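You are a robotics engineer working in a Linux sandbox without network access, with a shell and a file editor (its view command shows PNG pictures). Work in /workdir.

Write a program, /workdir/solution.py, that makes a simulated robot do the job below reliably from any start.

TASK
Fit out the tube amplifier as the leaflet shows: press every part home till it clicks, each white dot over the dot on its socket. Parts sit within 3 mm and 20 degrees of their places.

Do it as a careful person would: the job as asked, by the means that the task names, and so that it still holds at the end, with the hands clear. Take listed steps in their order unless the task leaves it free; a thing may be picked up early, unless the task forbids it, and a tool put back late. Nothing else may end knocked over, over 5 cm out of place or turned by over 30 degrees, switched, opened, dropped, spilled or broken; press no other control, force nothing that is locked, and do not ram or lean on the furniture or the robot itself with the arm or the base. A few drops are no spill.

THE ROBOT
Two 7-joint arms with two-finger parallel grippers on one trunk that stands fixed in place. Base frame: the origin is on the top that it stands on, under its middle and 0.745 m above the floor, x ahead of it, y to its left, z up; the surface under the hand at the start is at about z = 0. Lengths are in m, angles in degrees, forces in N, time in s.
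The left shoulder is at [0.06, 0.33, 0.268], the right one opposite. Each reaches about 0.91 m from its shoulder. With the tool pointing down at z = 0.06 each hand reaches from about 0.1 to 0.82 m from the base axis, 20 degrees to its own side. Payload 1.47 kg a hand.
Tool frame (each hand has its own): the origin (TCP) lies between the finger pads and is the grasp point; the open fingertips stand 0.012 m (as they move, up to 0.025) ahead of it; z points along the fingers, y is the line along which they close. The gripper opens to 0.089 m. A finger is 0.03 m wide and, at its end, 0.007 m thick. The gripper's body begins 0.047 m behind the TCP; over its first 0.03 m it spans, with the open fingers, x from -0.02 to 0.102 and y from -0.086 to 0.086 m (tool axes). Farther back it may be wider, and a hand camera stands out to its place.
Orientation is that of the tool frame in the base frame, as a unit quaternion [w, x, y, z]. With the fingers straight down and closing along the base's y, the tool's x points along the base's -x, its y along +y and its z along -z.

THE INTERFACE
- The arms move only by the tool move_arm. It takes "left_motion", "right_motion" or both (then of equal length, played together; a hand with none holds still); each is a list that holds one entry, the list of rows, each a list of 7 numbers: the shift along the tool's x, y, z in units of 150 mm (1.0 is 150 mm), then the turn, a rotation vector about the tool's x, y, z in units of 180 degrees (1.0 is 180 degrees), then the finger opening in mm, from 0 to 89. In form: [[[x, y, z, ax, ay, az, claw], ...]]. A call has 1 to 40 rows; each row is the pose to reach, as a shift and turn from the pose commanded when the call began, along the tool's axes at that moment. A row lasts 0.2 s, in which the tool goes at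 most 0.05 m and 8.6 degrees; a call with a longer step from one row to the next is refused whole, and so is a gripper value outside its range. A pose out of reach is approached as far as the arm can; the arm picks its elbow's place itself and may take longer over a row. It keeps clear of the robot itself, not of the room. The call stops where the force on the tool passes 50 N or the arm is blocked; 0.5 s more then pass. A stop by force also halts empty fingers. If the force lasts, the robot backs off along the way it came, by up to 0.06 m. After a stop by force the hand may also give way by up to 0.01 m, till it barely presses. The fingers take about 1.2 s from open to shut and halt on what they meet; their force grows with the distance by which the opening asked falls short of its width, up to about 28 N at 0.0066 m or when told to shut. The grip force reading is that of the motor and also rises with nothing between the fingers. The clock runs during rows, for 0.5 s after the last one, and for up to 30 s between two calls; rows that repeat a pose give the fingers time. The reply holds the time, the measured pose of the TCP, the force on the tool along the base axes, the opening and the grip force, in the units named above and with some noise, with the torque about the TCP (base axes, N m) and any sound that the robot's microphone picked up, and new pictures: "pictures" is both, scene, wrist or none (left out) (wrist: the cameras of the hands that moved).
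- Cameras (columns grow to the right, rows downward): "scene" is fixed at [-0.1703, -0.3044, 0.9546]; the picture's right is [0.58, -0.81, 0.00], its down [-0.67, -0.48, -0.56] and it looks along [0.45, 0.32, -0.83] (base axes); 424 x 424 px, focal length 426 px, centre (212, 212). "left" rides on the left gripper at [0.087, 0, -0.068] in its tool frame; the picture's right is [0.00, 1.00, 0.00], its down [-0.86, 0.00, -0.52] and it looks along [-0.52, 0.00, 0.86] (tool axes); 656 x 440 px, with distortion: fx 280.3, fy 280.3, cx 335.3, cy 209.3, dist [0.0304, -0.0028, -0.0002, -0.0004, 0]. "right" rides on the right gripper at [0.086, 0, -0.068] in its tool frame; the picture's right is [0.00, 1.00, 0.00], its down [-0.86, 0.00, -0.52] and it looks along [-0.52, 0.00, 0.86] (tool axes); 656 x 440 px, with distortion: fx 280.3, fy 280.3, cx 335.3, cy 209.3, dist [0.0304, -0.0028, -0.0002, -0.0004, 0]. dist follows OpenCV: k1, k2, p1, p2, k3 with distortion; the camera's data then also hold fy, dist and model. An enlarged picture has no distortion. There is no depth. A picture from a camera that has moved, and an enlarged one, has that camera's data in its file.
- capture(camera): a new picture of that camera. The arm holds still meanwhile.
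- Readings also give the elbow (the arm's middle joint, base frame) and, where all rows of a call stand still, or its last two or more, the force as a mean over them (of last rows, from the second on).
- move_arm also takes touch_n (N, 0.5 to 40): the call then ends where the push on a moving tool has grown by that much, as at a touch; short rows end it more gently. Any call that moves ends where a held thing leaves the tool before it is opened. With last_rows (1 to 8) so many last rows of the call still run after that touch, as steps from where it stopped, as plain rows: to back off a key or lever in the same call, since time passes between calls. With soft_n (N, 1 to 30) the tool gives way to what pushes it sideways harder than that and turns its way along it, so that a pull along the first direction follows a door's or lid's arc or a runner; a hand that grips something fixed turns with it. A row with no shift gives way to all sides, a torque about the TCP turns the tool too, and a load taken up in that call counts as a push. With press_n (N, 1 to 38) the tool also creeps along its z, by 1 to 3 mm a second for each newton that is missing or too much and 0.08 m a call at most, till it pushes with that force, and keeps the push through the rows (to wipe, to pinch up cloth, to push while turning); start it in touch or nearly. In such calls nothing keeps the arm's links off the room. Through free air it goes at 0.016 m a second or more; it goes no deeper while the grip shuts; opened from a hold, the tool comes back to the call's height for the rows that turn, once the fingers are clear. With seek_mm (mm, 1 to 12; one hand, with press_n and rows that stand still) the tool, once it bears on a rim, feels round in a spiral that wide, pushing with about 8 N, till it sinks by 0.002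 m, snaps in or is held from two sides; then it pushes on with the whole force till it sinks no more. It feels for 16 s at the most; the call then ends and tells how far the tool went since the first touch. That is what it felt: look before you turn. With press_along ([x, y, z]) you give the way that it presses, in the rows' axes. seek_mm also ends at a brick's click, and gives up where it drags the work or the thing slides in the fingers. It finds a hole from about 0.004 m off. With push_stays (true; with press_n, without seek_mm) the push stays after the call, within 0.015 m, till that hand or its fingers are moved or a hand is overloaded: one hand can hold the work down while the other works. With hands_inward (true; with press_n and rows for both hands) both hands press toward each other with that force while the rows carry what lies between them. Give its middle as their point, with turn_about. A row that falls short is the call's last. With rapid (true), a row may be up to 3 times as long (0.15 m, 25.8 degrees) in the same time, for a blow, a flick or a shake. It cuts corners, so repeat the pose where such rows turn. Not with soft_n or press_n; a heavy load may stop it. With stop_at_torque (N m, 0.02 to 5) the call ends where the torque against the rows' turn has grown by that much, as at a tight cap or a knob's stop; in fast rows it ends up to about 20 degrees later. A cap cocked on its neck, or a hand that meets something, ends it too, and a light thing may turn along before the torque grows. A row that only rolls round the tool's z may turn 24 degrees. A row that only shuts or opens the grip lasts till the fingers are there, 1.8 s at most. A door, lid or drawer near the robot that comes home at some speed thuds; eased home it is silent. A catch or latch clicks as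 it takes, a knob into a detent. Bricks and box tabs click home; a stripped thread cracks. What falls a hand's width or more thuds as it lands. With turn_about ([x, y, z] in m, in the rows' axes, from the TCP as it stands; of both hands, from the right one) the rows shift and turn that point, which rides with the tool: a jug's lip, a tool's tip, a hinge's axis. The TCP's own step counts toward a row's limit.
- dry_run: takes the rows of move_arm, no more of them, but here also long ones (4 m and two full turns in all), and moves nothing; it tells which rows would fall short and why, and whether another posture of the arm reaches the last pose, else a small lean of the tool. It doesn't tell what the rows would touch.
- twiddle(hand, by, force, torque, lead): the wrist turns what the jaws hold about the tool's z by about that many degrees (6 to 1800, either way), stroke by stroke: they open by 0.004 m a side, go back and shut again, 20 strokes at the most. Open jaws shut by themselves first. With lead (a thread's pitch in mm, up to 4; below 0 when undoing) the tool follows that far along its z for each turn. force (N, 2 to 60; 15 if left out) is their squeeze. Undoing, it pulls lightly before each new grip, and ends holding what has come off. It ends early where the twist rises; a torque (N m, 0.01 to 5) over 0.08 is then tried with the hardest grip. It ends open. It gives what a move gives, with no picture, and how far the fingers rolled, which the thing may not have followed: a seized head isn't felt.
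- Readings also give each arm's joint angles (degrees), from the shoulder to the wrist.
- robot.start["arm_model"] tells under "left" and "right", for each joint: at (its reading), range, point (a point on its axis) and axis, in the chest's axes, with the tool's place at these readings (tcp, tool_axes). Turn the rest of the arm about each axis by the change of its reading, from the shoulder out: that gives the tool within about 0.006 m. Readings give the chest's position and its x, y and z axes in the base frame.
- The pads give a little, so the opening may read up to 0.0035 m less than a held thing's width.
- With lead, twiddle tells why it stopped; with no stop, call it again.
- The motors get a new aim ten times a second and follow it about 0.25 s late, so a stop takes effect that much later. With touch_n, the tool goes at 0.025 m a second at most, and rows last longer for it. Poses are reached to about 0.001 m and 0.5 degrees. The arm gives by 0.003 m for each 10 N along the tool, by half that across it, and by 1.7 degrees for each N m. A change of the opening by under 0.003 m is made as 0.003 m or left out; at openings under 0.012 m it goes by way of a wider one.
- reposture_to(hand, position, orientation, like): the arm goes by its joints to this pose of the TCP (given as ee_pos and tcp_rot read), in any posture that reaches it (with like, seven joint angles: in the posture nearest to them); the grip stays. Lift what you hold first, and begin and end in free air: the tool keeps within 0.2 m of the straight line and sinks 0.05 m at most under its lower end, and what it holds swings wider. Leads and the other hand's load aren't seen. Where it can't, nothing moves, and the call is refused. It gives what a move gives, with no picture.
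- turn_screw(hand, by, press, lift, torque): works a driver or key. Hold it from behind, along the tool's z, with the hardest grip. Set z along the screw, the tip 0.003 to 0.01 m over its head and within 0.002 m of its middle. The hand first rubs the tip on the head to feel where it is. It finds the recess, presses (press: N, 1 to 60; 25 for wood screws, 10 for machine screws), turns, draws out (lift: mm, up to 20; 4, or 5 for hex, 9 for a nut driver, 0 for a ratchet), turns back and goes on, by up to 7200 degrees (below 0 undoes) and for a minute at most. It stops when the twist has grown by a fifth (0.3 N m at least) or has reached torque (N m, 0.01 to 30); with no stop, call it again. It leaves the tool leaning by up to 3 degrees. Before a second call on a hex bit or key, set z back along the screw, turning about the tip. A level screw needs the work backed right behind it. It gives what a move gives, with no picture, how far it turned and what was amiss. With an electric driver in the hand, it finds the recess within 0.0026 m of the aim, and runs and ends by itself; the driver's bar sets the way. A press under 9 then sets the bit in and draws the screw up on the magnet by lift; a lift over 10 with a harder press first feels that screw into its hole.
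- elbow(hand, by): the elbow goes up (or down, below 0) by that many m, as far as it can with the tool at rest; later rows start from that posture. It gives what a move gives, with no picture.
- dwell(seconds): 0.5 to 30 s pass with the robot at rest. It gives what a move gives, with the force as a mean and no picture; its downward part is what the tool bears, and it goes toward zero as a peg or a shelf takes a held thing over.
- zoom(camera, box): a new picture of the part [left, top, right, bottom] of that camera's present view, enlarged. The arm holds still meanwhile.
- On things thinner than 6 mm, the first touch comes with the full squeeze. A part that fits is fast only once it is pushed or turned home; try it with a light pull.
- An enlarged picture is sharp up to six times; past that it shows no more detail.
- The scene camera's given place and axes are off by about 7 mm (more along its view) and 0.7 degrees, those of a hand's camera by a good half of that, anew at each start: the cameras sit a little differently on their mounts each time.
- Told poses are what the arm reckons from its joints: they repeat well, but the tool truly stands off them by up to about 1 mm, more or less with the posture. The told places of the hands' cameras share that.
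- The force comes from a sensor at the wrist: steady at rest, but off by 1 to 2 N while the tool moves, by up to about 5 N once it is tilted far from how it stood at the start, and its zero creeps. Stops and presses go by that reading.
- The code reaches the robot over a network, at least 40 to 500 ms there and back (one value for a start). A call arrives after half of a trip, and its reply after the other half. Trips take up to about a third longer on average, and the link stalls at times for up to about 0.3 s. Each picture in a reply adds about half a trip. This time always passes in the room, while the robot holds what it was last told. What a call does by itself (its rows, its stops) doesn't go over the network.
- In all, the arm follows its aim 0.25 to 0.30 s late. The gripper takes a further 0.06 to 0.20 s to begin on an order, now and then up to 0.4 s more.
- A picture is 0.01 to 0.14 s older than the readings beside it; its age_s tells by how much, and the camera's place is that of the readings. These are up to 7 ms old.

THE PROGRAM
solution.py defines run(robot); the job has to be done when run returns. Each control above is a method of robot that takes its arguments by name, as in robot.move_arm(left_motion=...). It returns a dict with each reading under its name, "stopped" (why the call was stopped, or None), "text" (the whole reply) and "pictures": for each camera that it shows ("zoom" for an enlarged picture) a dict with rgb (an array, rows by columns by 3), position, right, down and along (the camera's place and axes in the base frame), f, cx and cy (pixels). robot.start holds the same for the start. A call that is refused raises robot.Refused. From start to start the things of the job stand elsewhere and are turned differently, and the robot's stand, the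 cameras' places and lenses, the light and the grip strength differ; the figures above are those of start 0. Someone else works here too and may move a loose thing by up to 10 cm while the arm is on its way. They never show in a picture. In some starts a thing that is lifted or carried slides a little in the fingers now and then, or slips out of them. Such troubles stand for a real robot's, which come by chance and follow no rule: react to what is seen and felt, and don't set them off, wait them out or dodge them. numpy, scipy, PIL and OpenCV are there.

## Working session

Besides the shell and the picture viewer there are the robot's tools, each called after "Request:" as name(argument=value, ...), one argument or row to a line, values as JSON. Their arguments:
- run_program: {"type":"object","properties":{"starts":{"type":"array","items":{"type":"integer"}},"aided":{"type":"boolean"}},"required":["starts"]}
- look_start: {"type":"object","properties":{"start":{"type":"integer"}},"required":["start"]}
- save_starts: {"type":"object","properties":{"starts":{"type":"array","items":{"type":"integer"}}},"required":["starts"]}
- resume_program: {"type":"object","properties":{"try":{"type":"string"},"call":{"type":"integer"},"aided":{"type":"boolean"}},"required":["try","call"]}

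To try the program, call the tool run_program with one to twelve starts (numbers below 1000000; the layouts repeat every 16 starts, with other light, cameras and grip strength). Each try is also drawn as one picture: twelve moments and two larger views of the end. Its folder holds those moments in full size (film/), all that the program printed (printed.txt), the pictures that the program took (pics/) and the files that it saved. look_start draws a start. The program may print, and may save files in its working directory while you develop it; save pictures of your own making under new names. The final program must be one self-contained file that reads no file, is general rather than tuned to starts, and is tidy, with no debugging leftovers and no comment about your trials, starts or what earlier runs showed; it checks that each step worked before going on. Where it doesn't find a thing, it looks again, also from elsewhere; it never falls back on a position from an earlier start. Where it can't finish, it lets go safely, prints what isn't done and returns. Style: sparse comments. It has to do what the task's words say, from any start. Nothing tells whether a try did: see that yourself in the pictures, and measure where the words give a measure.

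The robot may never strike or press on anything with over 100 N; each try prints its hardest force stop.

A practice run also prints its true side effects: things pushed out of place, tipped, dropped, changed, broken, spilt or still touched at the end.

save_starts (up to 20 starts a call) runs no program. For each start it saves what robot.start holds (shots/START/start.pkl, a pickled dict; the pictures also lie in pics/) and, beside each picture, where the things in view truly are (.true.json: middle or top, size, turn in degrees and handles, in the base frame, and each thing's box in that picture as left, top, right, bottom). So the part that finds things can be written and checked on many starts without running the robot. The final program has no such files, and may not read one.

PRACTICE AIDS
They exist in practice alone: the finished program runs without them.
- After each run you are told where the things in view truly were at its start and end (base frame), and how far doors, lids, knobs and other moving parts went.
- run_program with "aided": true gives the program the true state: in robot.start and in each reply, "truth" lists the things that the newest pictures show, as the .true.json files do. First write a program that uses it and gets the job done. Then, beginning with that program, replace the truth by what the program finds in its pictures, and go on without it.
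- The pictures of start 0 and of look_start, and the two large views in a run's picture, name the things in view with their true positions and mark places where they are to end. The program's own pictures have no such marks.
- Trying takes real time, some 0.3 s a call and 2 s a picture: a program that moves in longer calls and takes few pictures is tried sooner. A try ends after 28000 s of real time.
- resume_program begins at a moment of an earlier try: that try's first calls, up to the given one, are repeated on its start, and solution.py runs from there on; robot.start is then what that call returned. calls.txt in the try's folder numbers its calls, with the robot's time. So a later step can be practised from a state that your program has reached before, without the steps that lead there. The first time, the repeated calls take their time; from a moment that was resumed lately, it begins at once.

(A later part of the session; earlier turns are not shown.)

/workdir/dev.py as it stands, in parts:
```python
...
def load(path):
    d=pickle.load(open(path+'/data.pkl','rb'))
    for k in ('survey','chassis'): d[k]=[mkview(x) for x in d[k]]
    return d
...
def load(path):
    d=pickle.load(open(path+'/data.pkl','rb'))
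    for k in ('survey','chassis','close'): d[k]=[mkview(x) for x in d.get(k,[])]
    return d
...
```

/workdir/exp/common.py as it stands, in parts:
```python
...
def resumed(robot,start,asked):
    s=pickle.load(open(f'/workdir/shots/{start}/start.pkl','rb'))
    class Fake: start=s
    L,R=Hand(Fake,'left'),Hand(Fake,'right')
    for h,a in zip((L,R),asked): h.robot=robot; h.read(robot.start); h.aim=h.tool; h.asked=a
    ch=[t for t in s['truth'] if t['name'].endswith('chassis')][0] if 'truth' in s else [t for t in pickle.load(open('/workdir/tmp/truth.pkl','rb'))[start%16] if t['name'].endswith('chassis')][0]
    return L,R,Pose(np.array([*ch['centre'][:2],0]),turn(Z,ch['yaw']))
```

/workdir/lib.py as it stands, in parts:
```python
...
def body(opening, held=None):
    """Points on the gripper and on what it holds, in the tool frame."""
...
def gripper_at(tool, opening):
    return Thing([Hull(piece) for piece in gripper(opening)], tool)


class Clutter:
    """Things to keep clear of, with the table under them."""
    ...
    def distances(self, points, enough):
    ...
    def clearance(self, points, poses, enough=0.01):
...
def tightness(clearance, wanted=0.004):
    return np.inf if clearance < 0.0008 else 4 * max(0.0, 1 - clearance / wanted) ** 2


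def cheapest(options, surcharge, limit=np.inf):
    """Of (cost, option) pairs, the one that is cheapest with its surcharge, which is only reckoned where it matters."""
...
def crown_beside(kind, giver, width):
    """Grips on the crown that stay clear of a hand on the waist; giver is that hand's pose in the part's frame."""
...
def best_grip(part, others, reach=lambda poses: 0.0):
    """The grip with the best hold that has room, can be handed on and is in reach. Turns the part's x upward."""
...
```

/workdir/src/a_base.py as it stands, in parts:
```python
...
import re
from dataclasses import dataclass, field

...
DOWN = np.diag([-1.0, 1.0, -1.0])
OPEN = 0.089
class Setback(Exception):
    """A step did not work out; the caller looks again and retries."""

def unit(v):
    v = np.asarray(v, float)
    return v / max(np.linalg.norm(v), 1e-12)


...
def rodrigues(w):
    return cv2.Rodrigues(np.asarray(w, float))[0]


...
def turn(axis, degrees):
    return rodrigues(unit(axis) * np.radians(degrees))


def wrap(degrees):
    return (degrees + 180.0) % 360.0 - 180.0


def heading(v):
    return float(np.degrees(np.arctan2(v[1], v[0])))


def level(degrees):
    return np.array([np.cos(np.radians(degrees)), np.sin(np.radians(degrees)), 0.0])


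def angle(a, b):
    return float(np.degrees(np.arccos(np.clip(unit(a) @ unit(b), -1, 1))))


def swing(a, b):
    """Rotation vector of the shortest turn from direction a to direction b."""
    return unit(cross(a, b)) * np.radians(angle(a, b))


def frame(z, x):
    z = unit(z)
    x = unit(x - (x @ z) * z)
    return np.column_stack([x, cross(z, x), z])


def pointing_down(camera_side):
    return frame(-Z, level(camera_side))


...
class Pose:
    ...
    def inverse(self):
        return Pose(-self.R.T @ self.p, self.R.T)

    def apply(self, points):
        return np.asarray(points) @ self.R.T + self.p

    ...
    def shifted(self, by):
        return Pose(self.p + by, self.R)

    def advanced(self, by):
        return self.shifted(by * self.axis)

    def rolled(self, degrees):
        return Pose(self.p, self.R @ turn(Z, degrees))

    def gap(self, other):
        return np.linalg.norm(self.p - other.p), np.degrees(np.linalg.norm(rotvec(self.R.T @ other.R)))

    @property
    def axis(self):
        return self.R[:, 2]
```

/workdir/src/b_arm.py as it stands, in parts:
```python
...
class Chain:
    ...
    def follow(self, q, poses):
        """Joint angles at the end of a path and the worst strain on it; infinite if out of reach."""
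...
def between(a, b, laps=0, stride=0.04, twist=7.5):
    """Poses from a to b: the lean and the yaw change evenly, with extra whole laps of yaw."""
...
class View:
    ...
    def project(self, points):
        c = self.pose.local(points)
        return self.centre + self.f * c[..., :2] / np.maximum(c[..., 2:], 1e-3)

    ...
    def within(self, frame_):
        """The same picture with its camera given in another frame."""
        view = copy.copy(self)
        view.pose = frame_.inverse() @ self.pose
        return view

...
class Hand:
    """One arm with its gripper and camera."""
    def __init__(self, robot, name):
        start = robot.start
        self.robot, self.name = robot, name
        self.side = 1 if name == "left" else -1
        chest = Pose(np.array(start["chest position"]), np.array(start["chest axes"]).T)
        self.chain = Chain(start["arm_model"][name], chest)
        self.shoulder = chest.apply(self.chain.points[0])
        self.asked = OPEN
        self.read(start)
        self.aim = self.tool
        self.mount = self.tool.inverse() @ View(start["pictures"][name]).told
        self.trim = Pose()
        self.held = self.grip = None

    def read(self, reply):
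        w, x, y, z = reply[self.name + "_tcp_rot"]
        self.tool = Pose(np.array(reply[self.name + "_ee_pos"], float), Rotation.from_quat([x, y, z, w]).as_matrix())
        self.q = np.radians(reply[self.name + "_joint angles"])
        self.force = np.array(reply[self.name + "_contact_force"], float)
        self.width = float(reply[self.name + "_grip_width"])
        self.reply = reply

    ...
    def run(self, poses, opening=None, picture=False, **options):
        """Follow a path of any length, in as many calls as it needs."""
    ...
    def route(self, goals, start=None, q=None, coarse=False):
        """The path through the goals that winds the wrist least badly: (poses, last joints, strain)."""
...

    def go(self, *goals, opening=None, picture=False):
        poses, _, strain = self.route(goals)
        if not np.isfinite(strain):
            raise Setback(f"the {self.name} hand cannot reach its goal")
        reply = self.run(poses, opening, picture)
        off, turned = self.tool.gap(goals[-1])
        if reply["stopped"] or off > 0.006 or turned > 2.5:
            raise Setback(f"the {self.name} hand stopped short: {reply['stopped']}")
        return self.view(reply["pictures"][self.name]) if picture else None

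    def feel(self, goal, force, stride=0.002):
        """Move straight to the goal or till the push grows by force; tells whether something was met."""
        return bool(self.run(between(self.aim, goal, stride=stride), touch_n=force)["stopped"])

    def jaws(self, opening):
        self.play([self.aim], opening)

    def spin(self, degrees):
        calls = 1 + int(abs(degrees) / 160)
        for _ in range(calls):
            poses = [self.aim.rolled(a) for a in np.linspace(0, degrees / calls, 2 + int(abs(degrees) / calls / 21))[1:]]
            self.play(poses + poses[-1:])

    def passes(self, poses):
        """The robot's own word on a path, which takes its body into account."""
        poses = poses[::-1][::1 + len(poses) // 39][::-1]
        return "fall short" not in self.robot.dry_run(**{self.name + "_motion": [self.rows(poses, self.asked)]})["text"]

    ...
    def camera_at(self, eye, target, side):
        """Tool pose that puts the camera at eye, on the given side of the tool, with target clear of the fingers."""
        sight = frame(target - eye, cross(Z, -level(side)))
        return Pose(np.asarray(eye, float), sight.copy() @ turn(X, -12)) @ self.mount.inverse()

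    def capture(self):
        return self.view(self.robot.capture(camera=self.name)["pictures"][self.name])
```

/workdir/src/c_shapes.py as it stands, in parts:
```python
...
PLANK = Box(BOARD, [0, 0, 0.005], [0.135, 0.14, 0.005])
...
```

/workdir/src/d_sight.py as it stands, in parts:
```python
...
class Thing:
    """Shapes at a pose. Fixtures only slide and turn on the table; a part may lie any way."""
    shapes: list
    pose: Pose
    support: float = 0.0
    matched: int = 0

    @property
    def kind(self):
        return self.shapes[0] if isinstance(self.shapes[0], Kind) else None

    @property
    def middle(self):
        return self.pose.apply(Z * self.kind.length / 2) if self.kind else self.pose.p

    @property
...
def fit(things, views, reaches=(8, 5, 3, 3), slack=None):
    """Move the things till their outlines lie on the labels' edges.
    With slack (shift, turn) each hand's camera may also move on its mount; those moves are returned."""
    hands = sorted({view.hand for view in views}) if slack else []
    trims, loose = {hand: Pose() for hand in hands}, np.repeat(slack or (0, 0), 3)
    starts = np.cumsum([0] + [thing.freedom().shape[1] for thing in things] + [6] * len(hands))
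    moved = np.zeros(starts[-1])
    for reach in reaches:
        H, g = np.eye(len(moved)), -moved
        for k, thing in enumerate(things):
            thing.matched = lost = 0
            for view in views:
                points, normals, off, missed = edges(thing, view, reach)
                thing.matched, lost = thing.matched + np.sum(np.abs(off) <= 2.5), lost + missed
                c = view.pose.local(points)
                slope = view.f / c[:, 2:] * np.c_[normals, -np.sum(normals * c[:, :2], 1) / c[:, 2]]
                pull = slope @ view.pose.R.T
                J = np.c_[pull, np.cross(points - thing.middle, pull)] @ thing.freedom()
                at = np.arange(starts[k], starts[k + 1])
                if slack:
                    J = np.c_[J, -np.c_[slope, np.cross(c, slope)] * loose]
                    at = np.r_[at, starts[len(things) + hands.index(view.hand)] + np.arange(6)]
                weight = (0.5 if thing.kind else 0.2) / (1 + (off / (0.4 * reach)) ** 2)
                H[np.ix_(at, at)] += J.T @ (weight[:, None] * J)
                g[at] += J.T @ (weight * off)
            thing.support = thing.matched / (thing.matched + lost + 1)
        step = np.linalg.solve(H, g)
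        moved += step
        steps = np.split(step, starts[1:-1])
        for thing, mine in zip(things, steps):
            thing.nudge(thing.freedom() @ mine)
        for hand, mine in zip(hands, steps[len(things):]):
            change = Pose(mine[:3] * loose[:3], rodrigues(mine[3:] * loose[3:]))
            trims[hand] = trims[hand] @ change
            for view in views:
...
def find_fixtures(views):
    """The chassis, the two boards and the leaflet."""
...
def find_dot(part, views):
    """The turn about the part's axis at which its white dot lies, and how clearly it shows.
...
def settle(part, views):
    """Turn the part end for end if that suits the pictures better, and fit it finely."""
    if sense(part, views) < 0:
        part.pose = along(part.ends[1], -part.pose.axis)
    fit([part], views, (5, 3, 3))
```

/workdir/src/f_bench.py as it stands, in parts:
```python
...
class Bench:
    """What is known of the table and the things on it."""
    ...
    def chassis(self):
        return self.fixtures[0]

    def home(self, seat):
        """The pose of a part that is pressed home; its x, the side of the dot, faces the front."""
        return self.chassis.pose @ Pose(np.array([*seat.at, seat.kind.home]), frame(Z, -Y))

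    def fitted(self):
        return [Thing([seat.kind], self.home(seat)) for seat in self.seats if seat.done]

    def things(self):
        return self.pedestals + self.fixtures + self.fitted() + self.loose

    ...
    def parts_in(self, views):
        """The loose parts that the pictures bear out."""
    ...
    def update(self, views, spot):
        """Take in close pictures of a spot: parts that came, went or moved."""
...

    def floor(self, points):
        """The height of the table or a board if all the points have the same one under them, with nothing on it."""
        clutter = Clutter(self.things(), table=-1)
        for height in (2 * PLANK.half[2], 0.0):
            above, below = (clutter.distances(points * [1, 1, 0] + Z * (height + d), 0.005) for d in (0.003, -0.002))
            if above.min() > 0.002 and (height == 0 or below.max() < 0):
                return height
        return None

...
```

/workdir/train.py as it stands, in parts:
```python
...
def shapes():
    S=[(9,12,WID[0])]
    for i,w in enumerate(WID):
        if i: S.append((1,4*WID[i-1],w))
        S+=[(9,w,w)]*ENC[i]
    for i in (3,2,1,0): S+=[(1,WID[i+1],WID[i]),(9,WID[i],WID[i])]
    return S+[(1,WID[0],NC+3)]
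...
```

```bash
cd /workdir && export OMP_NUM_THREADS=1; python3 - <<'E'
s=open('src/f_bench.py').read()
a=s.index("    def floor(self")
s=s[:a]+'''    def floors(self):
        """A test for footprints: the height of the table or board under one that is level and bare, else None."""
        clutter = Clutter(self.things(), table=-1)
        corners = np.vstack([thing.pose.apply(thing.shapes[0].corners) for thing in self.fixtures])
        surely_table = ConvexHull(corners[corners[:, 2] < 0.02, :2]).equations

        def floor(points):
            for height in (2 * PLANK.half[2], 0.0):
                above, below = (clutter.distances(points * [1, 1, 0] + Z * (height + d), 0.01) for d in (0.009, -0.002))
                borne = below.max() < 0 if height else np.max(points[:, :2] @ surely_table[:, :2].T + surely_table[:, 2]) < 0
                if borne and above.min() > 0.008:
                    return height
            return None

        return floor
'''
open('src/f_bench.py','w').write(s)
E
cat > src/g_job.py <<'E'


# ---------------------------------------------------------------- the job

class Job:
    def __init__(self, robot):
        self.hands = [Hand(robot, name) for name in ("left", "right")]
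        self.bench = Bench(self.hands)
        self.misses = []

    def other(self, hand):
        return self.hands[hand.side > 0]

    def obstacles(self, hand, without=None):
        other = self.other(hand)
        carried = [Thing(other.held.shapes, other.tool @ other.held.pose)] if other.held else []
        return [t for t in self.bench.things() if t is not without] + [gripper_at(other.tool, other.width)] + carried

    # ---- getting about

    def travel(self, hand, goal, opening=None, picture=False):
        """Up, across and down to the goal, by the lowest way that is clear."""
        points, clutter = body(max(hand.width, opening or 0), hand.held), Clutter(self.obstacles(hand))
        for height, detour in itertools.product((0.16, 0.22, 0.29), (None, 0.34)):
            up, over = (pose.shifted(Z * max(0, height - pose.apply(points)[:, 2].min())) for pose in (hand.aim, goal))
            via = [Pose(np.r_[detour, (up.p + over.p)[1:] / 2], up.R)] if detour else []
            rise, q, _ = hand.route([up])
            across, q, strain = hand.route(via + [over], up, q)
            fall, _, _ = hand.route([goal], over, q)
            wanted = max(0.004, 0.7 * clutter.clearance(points, [up, over], 0.03))
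            if rise and across and fall and clutter.clearance(points, across, 0.03) > wanted:
                moved = [pose for pose in rise[:-1] + across + fall if pose.gap(hand.aim) > (1e-6, 0)]
                return hand.follow(moved or [goal], opening, picture)
        raise Setback(f"the {hand.name} hand has no clear way to its goal")

    def park(self, hand):
        spot = np.array([0.28, 0.54 * hand.side, 0.29])
        if np.linalg.norm(hand.tool.p - spot) > 0.01:
            options = [(hand.aim.gap(pose)[1] / 180, pose)
                       for pose in (Pose(spot, pointing_down(hand.side * yaw)) for yaw in (-45, 0, 45, 90, 135))]
            pose = cheapest(options, lambda pose: hand.route([pose], coarse=True)[2])[1]
            self.travel(hand, pose or options[2][1])

    # ---- looking

    def survey(self):
        """Look over the whole table with both hands, and true up their cameras on what is seen."""
        views = []
        for hand in self.hands:
            self.park(self.other(hand))
            for x, y, side in ((0.30, 0.64, 60), (0.50, 0.58, 20), (0.50, 0.36, 0), (0.44, 0.14, 0), (0.36, -0.04, -45),
                               (0.25, 0.0, -90), (0.25, 0.18, -80), (0.28, 0.38, -30), (0.22, 0.54, 60)):
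                eye = np.array([x, y * hand.side, 0.35]) + np.random.uniform(-0.015, 0.015, 3)
                views.append(self.travel(hand, hand.camera_at(eye, eye - Z, side * hand.side), OPEN, True))
        self.bench.fixtures = find_fixtures(views)
        self.true_up(self.bench.fixtures, views, (16, 10, 6, 4))
        self.bench.loose = self.bench.parts_in(views)
        self.true_up(self.bench.fixtures + self.bench.loose, views, (5, 3, 3))

    def true_up(self, things, views, reaches):
        trims = fit(things, views, reaches, slack=(0.006, 0.012))
        for hand in self.hands:
            hand.trim = hand.trim @ trims.get(hand.name, Pose())

    def look(self, hand, part, bearing=None):
        """A picture of the part from the handiest side that is free; given a bearing, from well aside of that."""
        clutter, target, options = Clutter(self.obstacles(hand, part)), part.middle, []
        for way, side in itertools.product(range(0, 360, 30), (0, 45, -45, 90, -90)):
            eye = target * [1, 1, 0] + 0.09 * level(way) + Z * max(0.245, target[2] + 0.21)
            pose = hand.camera_at(eye, target, way + side)
            cost = abs(side) / 150 + hand.aim.gap(pose)[1] / 200 + abs(abs(part.pose.axis @ level(way)) - 0.7) / 2
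            options.append((cost + (0 if bearing is None else abs(abs(wrap(way - bearing)) - 100) / 40), (way, eye, pose)))

        def surcharge(option):
            _, eye, pose = option
            sights = np.linspace([target, *part.ends], eye, 30)[2:15]
            hidden = np.mean(clutter.distances(sights.reshape(-1, 3), 0.005).reshape(-1, 3).min(0) < 0.002)
            cost = 2 * hidden + tightness(clutter.clearance(body(OPEN), [pose], 0.04) - 0.015, 0.025)
            return cost + self.strain(hand, [pose]) if cost < np.inf else cost

        choice = cheapest(options, surcharge)[1]
        if not choice:
            raise Setback(f"the {hand.name} hand cannot look at the {part.kind.name}")
        return self.travel(hand, choice[2], OPEN, True), choice[0]

    def strain(self, hand, goals):
        """The cost of reaching these poses; close to the arm's own pedestal the robot is asked as well."""
        cramped = np.linalg.norm((goals[-1].p - hand.shoulder)[:2]) < 0.22
        poses, _, strain = hand.route(goals, coarse=not cramped)
        return strain if not poses or hand.passes(poses) else np.inf

    def recheck_fixtures(self, views):
        fit(self.bench.fixtures, views, (7, 4, 3))
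        if any(thing.support < 0.4 and thing.seen > 120 for thing in self.bench.fixtures[:3]):
            raise Moved("the chassis or a board is not where it was")

    # ---- taking up and laying down

    def fetch(self, kind):
        """Take up the handiest loose part of that kind."""
        def missed(point, radius):
            return sum(np.linalg.norm(tool.p - point) < radius for _, tool in self.misses)

        parts = [part for part in self.bench.loose if part.kind is kind]
        if not parts:
            raise Moved(f"no loose {kind.name} is in sight")
        others = self.bench.things()
        part = min(parts, key=lambda p: best_grip(p, [t for t in others if t is not p])[0] + 4 * missed(p.middle, 0.07))
        hand = self.hands[int(part.middle[1] < self.bench.chassis.pose.p[1] / 2)]
        if missed(part.middle, 0.07) % 3 == 2 and abs(part.middle[1]) < 0.3:
            hand = self.other(hand)
        self.misses.append((hand, Pose(part.middle)))
        self.park(self.other(hand))
        first, bearing = self.look(hand, part)
        views = [first, self.look(hand, part, bearing)[0]]
        self.recheck_fixtures(views)
        self.bench.update(views, part.middle)
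        there = [p for p in self.bench.loose if p.kind is kind and np.linalg.norm(p.middle - part.middle) < 0.04]
        if not there:
            raise Setback(f"the {kind.name} is not where it was")
        self.take(hand, min(there, key=lambda p: np.linalg.norm(p.middle - part.middle)), views)
        self.misses = [miss for miss in self.misses if np.linalg.norm(miss[1].p - part.middle) > 0.07]
        return hand

    def take(self, hand, part, views):
        def reach(poses):
            failed = sum(np.exp(-(tool.gap(poses[0])[0] / 0.008) ** 2 - (tool.gap(poses[0])[1] / 12) ** 2)
                         for _, tool in self.misses)
            return 3 * failed + hand.aim.gap(poses[0])[1] / 900 + self.strain(hand, [poses[-1], poses[0]])

        grip = best_grip(part, self.obstacles(hand, part), reach)[1]
        if not grip:
            raise Setback(f"there is no room to grip the {part.kind.name}")
        before = part.pose
        self.misses.append((hand, before @ grip.tool))
        last = self.travel(hand, (before @ grip.tool).advanced(-0.055), grip.opening, True)
        check = Thing(part.shapes, before)
        fit([check], [last], (8, 4))
        if check.support < 0.5 or np.linalg.norm(last.project(check.middle) - last.project(part.middle)) > 7:
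            raise Setback(f"the {part.kind.name} has moved")
        fit([part], views + [last], (4, 3))
        goal = (part.pose if part.kind.waists else before.shifted(part.middle - before.apply(Z * part.kind.length / 2))) @ grip.tool
        if not hand.feel(goal.advanced(-0.008), 5, 0.005) and hand.feel(goal, 4):
            hand.go(hand.aim.advanced(-0.001))
        if hand.tool.gap(goal)[0] > 0.0045:
            raise Setback(f"the fingers met something beside the {part.kind.name}")
        self.shut(hand, grip, part.kind, part.pose)
        self.bench.loose.remove(part)
        hand.feel(hand.aim.shifted(Z * 0.022), 15, 0.005)
        self.check_hold(hand)

    def shut(self, hand, grip, kind, where):
        """Shut the fingers on a part; they centre it between them."""
        hand.jaws(0)
        if abs(hand.width + 0.0005 - grip.width) > 0.0045:
            hand.jaws(grip.opening)
            raise Setback(f"the fingers did not close on the {kind.name} as they should")
        held = hand.tool.inverse() @ where
        if abs(held.axis[1]) < 0.5:
            held = Pose(held.p * [1, 0, 1], rodrigues(swing(held.axis, held.axis * [1, 0, 1])) @ held.R)
        hand.held, hand.grip = Thing([kind], held), replace(grip, width=hand.width)

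    def check_hold(self, hand):
        if hand.width < 0.5 * hand.grip.width:
            name, hand.held = hand.held.kind.name, None
            raise Moved(f"the {name} slipped out of the fingers")

    def set_down(self, hand):
        """Put what the hand holds on a free spot: level if it is long, else as upright as the fingers allow."""
        held, points, floor = hand.held, body(hand.width, hand.held), self.bench.floors()
        wanted = 90 if held.kind.waists and hand.grip.use != CROWN else 0
        lean = min((turn(Y, a) for a in range(-40, 41, 2)),
                   key=lambda R: abs(angle(DOWN @ R @ held.pose.axis, Z) - wanted) + 0.1 * angle(R[2], Z))
        patch = np.array(list(itertools.product(np.linspace(-1, 1, 9), np.linspace(-1, 1, 7), [0])))
        patch *= [0.006 + held.kind.length / 2, 0.022 + held.kind.radius, 0] if wanted else [0.03, 0.03, 0]
        clutter, options = Clutter(self.obstacles(hand)), []
        for yaw in range(0, 360, 45):
            R = pointing_down(yaw) @ lean
            offset = np.r_[(R @ held.middle)[:2], (points @ R[2]).min()]
            cost = hand.aim.gap(Pose(hand.aim.p, R))[1] / 600
            options += [(cost + 3 * np.hypot(x - hand.aim.p[0], y - hand.aim.p[1]), (np.array([x, y, 0]), R, offset))
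                        for x in np.arange(0.24, 0.5, 0.02) for y in np.arange(-0.5, 0.6, 0.02)]

        def goal_for(spot, R, offset):
            height = floor(spot + patch @ turn(Z, heading(R @ held.pose.axis)).T)
            return None if height is None else Pose(spot + Z * height - offset, R)

        def surcharge(option):
            goal = goal_for(*option)
            if not goal or clutter.clearance(body(hand.width + 0.016), [goal.shifted(Z * 0.008)]) < 0.005:
                return np.inf
            return self.strain(hand, [goal])

        choice = cheapest(options, surcharge)[1]
        if not choice:
            raise Setback(f"there is no free spot for the {held.kind.name}")
        goal = goal_for(*choice)
        self.travel(hand, goal.shifted(Z * 0.025))
        self.check_hold(hand)
        if not hand.feel(goal.shifted(Z * 0.008), 4, 0.005):
            hand.feel(goal.shifted(-Z * 0.003), 2.5, 0.0015)
        self.bench.loose.append(Thing(held.shapes, hand.tool @ held.pose))
        self.let_go(hand, 0.016, hand.aim.shifted(Z * 0.04))

    def let_go(self, hand, play, away):
        hand.jaws(hand.width + play)
        hand.held = None
        hand.run(between(hand.aim, away, stride=0.015))

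    # ---- between the hands

    def meeting_places(self, hand):
        """Part poses in the air, top toward the other hand and +x toward this one, with their costs."""
        for x, y, turned, tilt in itertools.product((0.32, 0.38), (0.06, 0.0), (0, 20, -20), (45, 35, 55)):
            toward = level(90 * hand.side + turned)
            cos, sin = level(tilt)[:2]
            yield (abs(turned) / 80 + abs(tilt - 45) / 50 + 2 * (x - 0.32) + 2 * (0.06 - y),
                   Pose(np.array([x, y * hand.side, 0.235]), frame(cos * Z - sin * toward, toward)))

    def pass_over(self, giver):
        """The other hand takes the part by its crown."""
        taker, held = self.other(giver), giver.held
        held.pose = held.pose.rolled(heading(-held.pose.R[2]))
        giving, clutter = held.pose.inverse(), Clutter(self.bench.things())
        options = [(cost + more, (grip, place)) for (cost, grip), (more, place)
                   in itertools.product(crown_beside(held.kind, giving, giver.width), self.meeting_places(giver))]

        def surcharge(option):
            grip, place = option
            poses = [place @ giving], [(place @ grip.tool).advanced(-0.07), place @ grip.tool]
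            return (tightness(clutter.clearance(body(0.05), sum(poses, []), 0.03) - 0.015, 0.015)
                    + self.strain(giver, poses[0]) + self.strain(taker, poses[1]))

        choice = cheapest(options, surcharge)[1]
        if not choice:
            return self.set_down(giver)
        grip, place = choice
        self.park(taker) if taker.tool.p[1] * taker.side < 0.2 else None
        views = [self.travel(giver, place @ giving, picture=True)]
        self.check_hold(giver)
        goal = place @ grip.tool
        views.append(self.travel(taker, goal.advanced(-0.07), grip.opening, True))
        self.confirm(giver, [view.within(giver.tool) for view in views])
        if taker.feel(goal, 6, 0.005):
            taker.go(goal.advanced(-0.07))
            raise Setback(f"the {taker.name} hand touched the {held.kind.name} too soon")
        self.shut(taker, grip, held.kind, place)
        self.let_go(giver, 0.02, giver.aim.shifted(place.R[:, 0] * 0.07))
        return self.inspect(taker, place)

    def confirm(self, hand, views):
        """Check that a part still sits in the fingers as it was taken."""
        seen = Thing(hand.held.shapes, hand.held.pose)
        fit([seen], views, (16, 10, 6, 4))
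        settle(seen, views)
        if seen.support > 0.5 and np.linalg.norm(seen.ends - hand.held.ends, axis=1).max() > 0.005:
            hand.held = seen
            raise Setback(f"the {seen.kind.name} sits askew in the fingers")

    def inspect(self, hand, place=None):
        """Roll the part before the other camera, to learn just how it sits in the fingers and where its dot is."""
        viewer, held = self.other(hand), hand.held
        watching = Pose(np.array([0.085, 0, 0.022]), frame(-X, -Z))
        if place is None:
            options = [(cost + hand.aim.gap(pose)[1] / 400, (place, pose)) for cost, place in self.meeting_places(viewer)
                       for pose in (place.rolled(roll) @ held.pose.inverse() for roll in range(0, 360, 60))]
            choice = cheapest(options, lambda o: self.strain(hand, [o[1]]) + self.strain(viewer, [o[0] @ watching]))[1]
            if not choice:
                raise Setback(f"the {held.kind.name} cannot be shown to the other hand")
            place = choice[0]
            self.travel(hand, choice[1])
        self.travel(viewer, place @ watching, OPEN)
        views, way = [], 1 if hand.q[6] < 0 else -1
        for wrist in way * np.arange(-150, 151, 60):
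            hand.spin(wrist - np.degrees(hand.q[6]))
            self.check_hold(hand)
            views.append(viewer.capture().within(hand.tool))
        self.measure(hand, views)

    def measure(self, hand, views):
        held = hand.held
        fit([held], views, (14, 8, 5, 3, 3), slack=(0.002, 0.004))
        if held.support < 0.5:
            raise Setback(f"the {held.kind.name} does not show clearly in the fingers")
        if held.kind.dot:
            bearing, clarity = find_dot(held, views)
            if clarity < 15:
                raise Setback(f"the dot of the {held.kind.name} does not show")
            held.pose = held.pose.rolled(bearing)
        hand.sight = self.foot_in(hand, hand.capture())

    def foot_in(self, hand, view):
        """Where the hand's own camera sees the foot of what it holds."""
        seen, view = Thing(hand.held.shapes, hand.held.pose), view.within(hand.tool)
        fit([seen], [view], (8, 5, 3))
        return view.project(seen.pose.p)

    # ---- pressing home

    def press_home(self, hand, seat):
        kind, held = seat.kind, hand.held
        self.park(self.other(hand))
        covered = [t for t in self.bench.fitted() if np.linalg.norm((t.pose.p - self.bench.home(seat).p)[:2]) < 0.01]
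        clutter, rise = Clutter(self.obstacles(hand)), Z * (kind.rim - kind.home)

        def goal_for(yaw):
            return self.bench.home(seat).rolled(yaw) @ held.pose.inverse()

        def surcharge(yaw):
            goal = goal_for(yaw)
            room = clutter.clearance(body(hand.width + 0.008), [goal.shifted(Z * up) for up in np.arange(0.002, 0.1, 0.012)])
            cost = tightness(room, 0.006)
            return cost + self.strain(hand, [goal.shifted(Z * 0.12), goal]) if cost < np.inf else cost

        yaws = ([(abs(yaw) / 8, yaw) for yaw in (0, 4, -4, 8, -8)] if kind.dot
                else [(hand.aim.gap(goal_for(yaw))[1] / 900, yaw) for yaw in range(0, 360, 15)])
        yaw = cheapest(yaws, surcharge)[1]
        if yaw is None:
            raise Setback(f"the {hand.name} hand cannot bring the {kind.name} over its place")
        view = self.travel(hand, goal_for(yaw).shifted(rise + Z * 0.025), picture=True)
        self.check_hold(hand)
        self.hover_check(hand, view)
        self.push(hand, seat, goal_for(yaw))

    def hover_check(self, hand, view):
        fit([self.bench.chassis], [view], (10, 6, 3, 3))
        if self.bench.chassis.support < 0.4:
            raise Moved("the chassis is not where it was")
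        if np.linalg.norm(self.foot_in(hand, view) - hand.sight) > 3:
            hand.sight = None
            raise Setback(f"the {hand.held.kind.name} has slid in the fingers")

    def push(self, hand, seat, goal):
        pass

    # ---- the whole

    def fit_part(self, seat):
        hand = next((hand for hand in self.hands if hand.held), None) or self.fetch(seat.kind)
        if hand.grip.use == SHIFT:
            self.set_down(hand)
        elif hand.grip.use == WAIST:
            self.pass_over(hand)
        elif hand.sight is None:
            self.inspect(hand)
        else:
            self.press_home(hand, seat)
E
python3 - <<'E'
s=open('/workdir/src/a_base.py').read()
s=s.replace("import dataclass, field","import dataclass, field, replace").replace('''def unit(v):''','''class Moved(Setback):
    """Things are no longer where they were seen; the whole table has to be looked over."""


def unit(v):''')
open('/workdir/src/a_base.py','w').write(s)
s=open('/workdir/src/b_arm.py').read()
a=s.index("    def go(self"); b=s.index("    def feel(")
s=s[:a]+'''    def follow(self, poses, opening=None, picture=False):
        reply = self.run(poses, opening, picture)
        off, turned = self.tool.gap(poses[-1])
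        if reply["stopped"] or off > 0.006 or turned > 2.5:
            raise Setback(f"the {self.name} hand stopped short: {reply['stopped']}")
        return self.view(reply["pictures"][self.name]) if picture else None

    def go(self, goal):
        self.follow(between(self.aim, goal, stride=0.02))

'''+s[b:]
s=s.replace("self.held = self.grip = None","self.held = self.grip = self.sight = None")
open('/workdir/src/b_arm.py','w').write(s)
s=open('/workdir/src/d_sight.py').read()
s=s.replace("    support: float = 0.0\n    matched: int = 0\n","    matched: int = 0\n    seen: int = 0\n").replace('''    @property
    def tilt(self):''','''    @property
    def support(self):
        return self.matched / (self.seen + 1)

    @property
    def tilt(self):''').replace("thing.matched = lost = 0","thing.matched = thing.seen = 0").replace("                thing.matched, lost = thing.matched + np.sum(np.abs(off) <= 2.5), lost + missed\n","                thing.matched += np.sum(np.abs(off) <= 2.5)\n                thing.seen += np.sum(np.abs(off) <= 2.5) + missed\n").replace("            thing.support = thing.matched / (thing.matched + lost + 1)\n","")
open('/workdir/src/d_sight.py','w').write(s)
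s=open('/workdir/src/g_job.py').read()
s=s.replace("hand.held, hand.grip = Thing([kind], held), replace(grip, width=hand.width)","hand.held, hand.grip, hand.sight = Thing([kind], held), replace(grip, width=hand.width), None")
open('/workdir/src/g_job.py','w').write(s)
import pickle,glob
t=pickle.load(open('/workdir/tmp/truth.pkl','rb'))[0]; print(t[0]); print(sorted({x['name'] for x in t}))
E
cat runs/010_start0/printed.txt | head -30; ls runs/010_start0
```

```text
{'name': 'tube amplifier chassis', 'centre': [0.297, 0.159, 0.059], 'size': [0.27, 0.21, 0.117], 'yaw': 177.0, 'tilt': 0, 'foot_top_z': [0.0, 0.117], 'box': [107, 154, 234, 267]}
['amplifier knob', 'black power tube', 'blue capacitor', 'brown rectifier tube', 'pilot lamp jewel', 'small radio tube', 'tube amplifier chassis', 'tube shield']
[0.2282 0.4329 0.0262] [0.7123 0.6999 0.0523]
above: t=3 p=[0.2451 0.4501 0.1882] F=[ 0.  -0.3 -0.2] w=54.9 g=0.0 stop=None left joints allow a turn about the tool's z of: [80.0, -360.0]
down: t=10 p=[0.245  0.4498 0.0387] F=[-0.1 -0.1 -0.3] w=54.9 g=0.0 stop=None left joints allow a turn about the tool's z of: [50.0, -360.0]
shut: t=12 p=[0.2449 0.4497 0.0387] F=[ 0.3 -0.2 -0.2] w=32.7 g=28.3 stop=None left joints allow a turn about the tool's z of: [50.0, -360.0]
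time_s: 11.7
left_ee_pos: [0.2449, 0.4497, 0.0387]
left_tcp_rot: [0.0, -0.379, 0.925, -0.003]
left_contact_force: [0.3, -0.2, -0.2]
left_mean force: [-0.03, -0.26, -0.02]
left_moment: [0.02, 0.01, 0.01]
left_grip_width: 0.0327
left_grip_force: 28.3
left_joint angles: [19.1, -53.6, -73.3, 173.1, -68.4, 55.7, -124.4]
left_elbow: [-0.1381, 0.452, 0.4539]
right_ee_pos: [0.3513, -0.1738, 0.3317]
right_tcp_rot: [0.0, 0.001, 1.0, 0.0]
right_contact_force: [0.0, -0.2, -0.2]
right_mean force: [-0.03, -0.09, 0.01]
right_moment: [0.02, 0.0, 0.0]
right_grip_width: 0.0888
right_grip_force: 0.0
right_joint angles: [61.3, -32.6, -24.4, 126.6, -13.0, 83.8, -138.2]
right_elbow: [0.023, -0.4429, 0.5411]
left joints allow a turn about the tool's z of: [50.0, -360.0]
chest position: [0.0, -0.0, 0.2681]
chest axes: [[1.0, 0.0, 0.0], [0.0, 1.0, 0.0], [0.0, 0.0, 1.0]]
lift: t=14 p=[0.2459 0.4495 0.2389] F=[ 0.  -0.3 -0.9] w=32.7 g=27.9 stop=None left joints allow a turn about the tool's z of: [90.0, -360.0]
    brown rectifier tube [0.267, 0.47, 0.229] 137.0 87
(0.038, 90, 45, [0.33, 0.05, 0.25], -1)
offer: t=24 p=[0.3304 0.05   0.2501] F=[-0.5 -0.7 -0.7] w=32.7 g=27.9 stop=None left joints allow a turn about the tool's z of: [260.0, -100.0]
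calls.txt
film
film.png
pics
pics.pkl
printed.txt
solution.py
```

Request:
run_program(
  starts=[0,1],
  aided=true,
)

```text
start 0: the program ran to its end; ended at 215 s after 91 calls; force stops 0; side effects: ta power1 is still touched; picture: runs/017_start0/film.png
truly, at the start (base frame, m): tube amplifier chassis middle [0.297, 0.159, 0.059], turned 177.0 degrees; black power tube middle [0.42, 0.554, 0.06], turned -82.0 degrees; black power tube middle [0.37, 0.578, 0.024], turned 15.0 degrees; black power tube middle [0.42, 0.422, 0.06], turned -60.0 degrees; black power tube middle [0.263, 0.341, 0.026], turned -132.0 degrees; brown rectifier tube middle [0.266, 0.47, 0.029], turned 137.0 degrees; blue capacitor middle [0.276, 0.557, 0.026], turned 54.0 degrees; blue capacitor middle [0.36, 0.291, 0.016], turned -73.0 degrees; small radio tube middle [0.347, -0.285, 0.02], turned -171.0 degrees; tube shield middle [0.331, -0.05, 0.024], turned -7.0 degrees; small radio tube middle [0.367, -0.119, 0.021], turned 121.0 degrees; tube shield middle [0.464, -0.132, 0.024], turned 8.0 degrees; small radio tube middle [0.285, -0.13, 0.021], turned 150.0 degrees; tube shield middle [0.572, -0.269, 0.014], turned 2.0 degrees; amplifier knob middle [0.22, -0.156, 0.019], turned -129.0 degrees; amplifier knob middle [0.271, -0.028, 0.019], turned -24.0 degrees
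truly, at the end (base frame, m): tube amplifier chassis middle [0.297, 0.159, 0.059], turned 177.0 degrees; black power tube middle [0.42, 0.554, 0.082], turned -82.0 degrees; black power tube middle [0.37, 0.578, 0.024], turned 15.0 degrees; black power tube middle [0.42, 0.422, 0.06], turned -60.0 degrees; black power tube middle [0.263, 0.341, 0.026], turned -132.0 degrees; brown rectifier tube middle [0.297, 0.152, 0.099], turned -176.0 degrees; blue capacitor middle [0.276, 0.557, 0.026], turned 54.0 degrees; blue capacitor middle [0.36, 0.291, 0.016], turned -73.0 degrees; small radio tube middle [0.347, -0.285, 0.02], turned -171.0 degrees; tube shield middle [0.331, -0.05, 0.024], turned -7.0 degrees; small radio tube middle [0.367, -0.119, 0.021], turned 121.0 degrees; tube shield middle [0.464, -0.132, 0.024], turned 8.0 degrees; small radio tube middle [0.285, -0.13, 0.021], turned 150.0 degrees; tube shield middle [0.572, -0.269, 0.014], turned 2.0 degrees; amplifier knob middle [0.22, -0.156, 0.019], turned -129.0 degrees; amplifier knob middle [0.271, -0.028, 0.019], turned -24.0 degrees
cpu 10.996831604 t 214.5 1

start 1: the program ran to its end; ended at 96 s after 31 calls; force stops 0; side effects: ta rectifier is still touched; picture: runs/017_start1/film.png
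truly, at the start (base frame, m): tube amplifier chassis middle [0.282, 0.137, 0.059], turned -91.0 degrees; black power tube middle [0.577, 0.525, 0.016], turned -179.0 degrees; black power tube middle [0.42, 0.488, 0.06], turned -115.0 degrees; black power tube middle [0.417, 0.38, 0.037], turned 90.0 degrees; black power tube middle [0.501, 0.392, 0.017], turned -23.0 degrees; brown rectifier tube middle [0.295, 0.356, 0.029], turned 11.0 degrees; blue capacitor middle [0.335, 0.535, 0.048], turned -68.0 degrees; blue capacitor middle [0.289, 0.521, 0.026], turned 20.0 degrees; small radio tube middle [0.306, -0.19, 0.021], turned -176.0 degrees; tube shield middle [0.569, -0.201, 0.014], turned 179.0 degrees; small radio tube middle [0.459, -0.003, 0.011], turned -1.0 degrees; tube shield middle [0.347, -0.109, 0.024], turned -55.0 degrees; small radio tube middle [0.39, -0.118, 0.021], turned 180.0 degrees; tube shield middle [0.344, -0.26, 0.024], turned -56.0 degrees; amplifier knob middle [0.227, -0.135, 0.019], turned -179.0 degrees; amplifier knob middle [0.276, -0.126, 0.019], turned 169.0 degrees
truly, at the end (base frame, m): tube amplifier chassis middle [0.282, 0.137, 0.059], turned -91.0 degrees; black power tube middle [0.577, 0.525, 0.016], turned -179.0 degrees; black power tube middle [0.42, 0.488, 0.06], turned -115.0 degrees; black power tube middle [0.417, 0.38, 0.037], turned 90.0 degrees; black power tube middle [0.501, 0.392, 0.017], turned -23.0 degrees; brown rectifier tube middle [0.295, 0.356, 0.05], turned 11.0 degrees; blue capacitor middle [0.335, 0.535, 0.048], turned -68.0 degrees; blue capacitor middle [0.289, 0.521, 0.026], turned 20.0 degrees; small radio tube middle [0.306, -0.19, 0.021], turned -176.0 degrees; tube shield middle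 [0.569, -0.201, 0.014], turned 179.0 degrees; small radio tube middle [0.459, -0.003, 0.011], turned -1.0 degrees; tube shield middle [0.347, -0.109, 0.024], turned -55.0 degrees; small radio tube middle [0.39, -0.118, 0.021], turned 180.0 degrees; tube shield middle [0.344, -0.26, 0.024], turned -56.0 degrees; amplifier knob middle [0.227, -0.135, 0.019], turned -179.0 degrees; amplifier knob middle [0.276, -0.126, 0.019], turned 169.0 degrees
cpu 8.700127207 t 95.5 0
```

```bash
cd /workdir; tail -3 tmp/train4.log; ps aux | grep train.py | head -2; echo; cat runs/017_start0/log.txt | cut -c1-260 | tail -150
```

```text
26500 [0.4215 0.0957 0.0592 0.0729] 2342
27000 [0.4271 0.0976 0.0613 0.075 ] 2396
27500 [0.4133 0.0956 0.0589 0.0713] 2459

[0 0s] survey
[22 77s] found 17 chassis err [-0.3  0.2] -0.4006883774836183 [array([ 2.7,  1. , -6.2]), array([ 3. ,  3.8, -3.8])]
[22 77s] fetch rectifier tube
[25 91s] take left [266. 470.  29.] 
[35 104s]     refine [ 1.2 -1.1  1.2  0.   0.4 -1.9] 0.86
[37 110s]     grip waist cost 0.4 lean 9 w 31.3 open 47 F [ 0.5 -1.1  0. ]
[37 110s]     before true-est [0.  0.1 0. ] tilt 87 87 yaw 137.0 -47
[38 112s]     width 32.7 force 27.8 [ 0.5 -1.3  0.2]
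[39 114s] pass_over left
[42 127s]     confirm [ -5.1   4.3 -13.5  -7.1  -1.5   3.3] 0.06 0.02
[42 127s]     pred true-est [-0.  -0.3  0. ] tilt 45 45 yaw 35.0 -180
[43 132s]     grip crown cost 0.0 lean 45 w 38.8 open 55 F [-0.5 -1.8  1.5]
[43 132s]     before true-est [ 0.   0.5 -0.5] tilt 45 45 yaw 35.0 -180
[44 133s]     width 37.5 force 27.4 [-1.8 -3.3  1.4]
[46 137s] inspect right 
[59 153s]     measure [-0.3 -1.1 -6.4  4.7  5.5 -6.1] 0.32 110
[59 153s]     pred true-est [ 0.2  1.3 -0.6] tilt 45 45 yaw -166.0 -35
[59 153s]     seen true-est [ 1.2  3.6 -7.2] tilt 45 41 yaw -166.0 -34
[59 153s]     dot -142 58
[59 153s] press_home right ('rectifier tube', (0, 0.008))
[61 160s]     chassis [0.3 0.6 0. ] 0.8 541
[61 160s]     hover true-est [-0.6  0.6 -0.7] tilt 1 0 yaw -176.0 177
[78 182s]     heard: snap
[78 182s]     offset 0 snap True 55.3:0/0 54.1:-0/0 53.5:0/1 51.9:-0/2 50.7:-0/1 49.9:-0/2 48.5:0/2 47.5:0/1 47.4:2/2 47.3:4/1 47.3:7/1 47.2:9/2 47.2:11/1 47.2:12/2 47.1:15/2 46.2:16/5
[81 187s]     home true-est [0.8 0.8 0. ] tilt 0 0 yaw -176.0 177
[81 187s] fetch power tube
[85 204s] take left [420. 554.  60.] 
[86 206s]     refine [-1.4  1.1  2.3  0.8 -0.2  2.2] 0.8
[88 211s]     grip crown cost 0.0 lean 0 w 28.4 open 44 F [ 0.1 -0.9 -0.5]
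[88 211s]     before true-est [0.3 0.4 0. ] tilt 0 0 yaw -82.0 90
[89 212s]     width 29.1 force 27.7 [ 0.2 -1.  -0.4]
[90 214s] inspect left
[90 214s] Traceback (most recent call last):
  File "solution.py", line 1574, in run
    try: J.fit_part(seat)
         ~~~~~~~~~~^^^^^^
  File "solution.py", line 1470, in fit_part
    self.inspect(hand)
    ~~~~~~~~~~~~^^^^^^
  File "solution.py", line 1517, in g
    log(name,*[x.name if isinstance(x,(Hand,Kind)) else (x.kind.name,x.at) if isinstance(x,Seat) else (x.middle*1000).round() if isinstance(x,Thing) else '' for x in a]); return f(self,*a,**k)
                                                                                                                                                                                  ~^^^^^^^^^^^^^
  File "solution.py", line 1396, in inspect
    self.travel(hand, choice[1])
    ~~~~~~~~~~~^^^^^^^^^^^^^^^^^
  File "solution.py", line 1155, in travel
    return hand.follow(moved or [goal], opening, picture)
           ~~~~~~~~~~~^^^^^^^^^^^^^^^^^^^^^^^^^^^^^^^^^^^
  File "solution.py", line 300, in follow
    reply = self.run(poses, opening, picture)
  File "solution.py", line 271, in run
    reply = self.play(rows, opening, **options, **extra)
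  File "solution.py", line 252, in play
    reply = self.robot.move_arm(**{self.name + "_motion": [self.rows(poses, opening)]}, **options)
  File "solution.py", line 1489, in call
    r=getattr(s.r,name)(**k); s.n+=1; s.t=r.get('time_s',s.t); s.truth=r.get('truth',s.truth)
           ~~~~~~~~~~~~^^
Refused: row 4 steps farther than a row can; nothing moved
```

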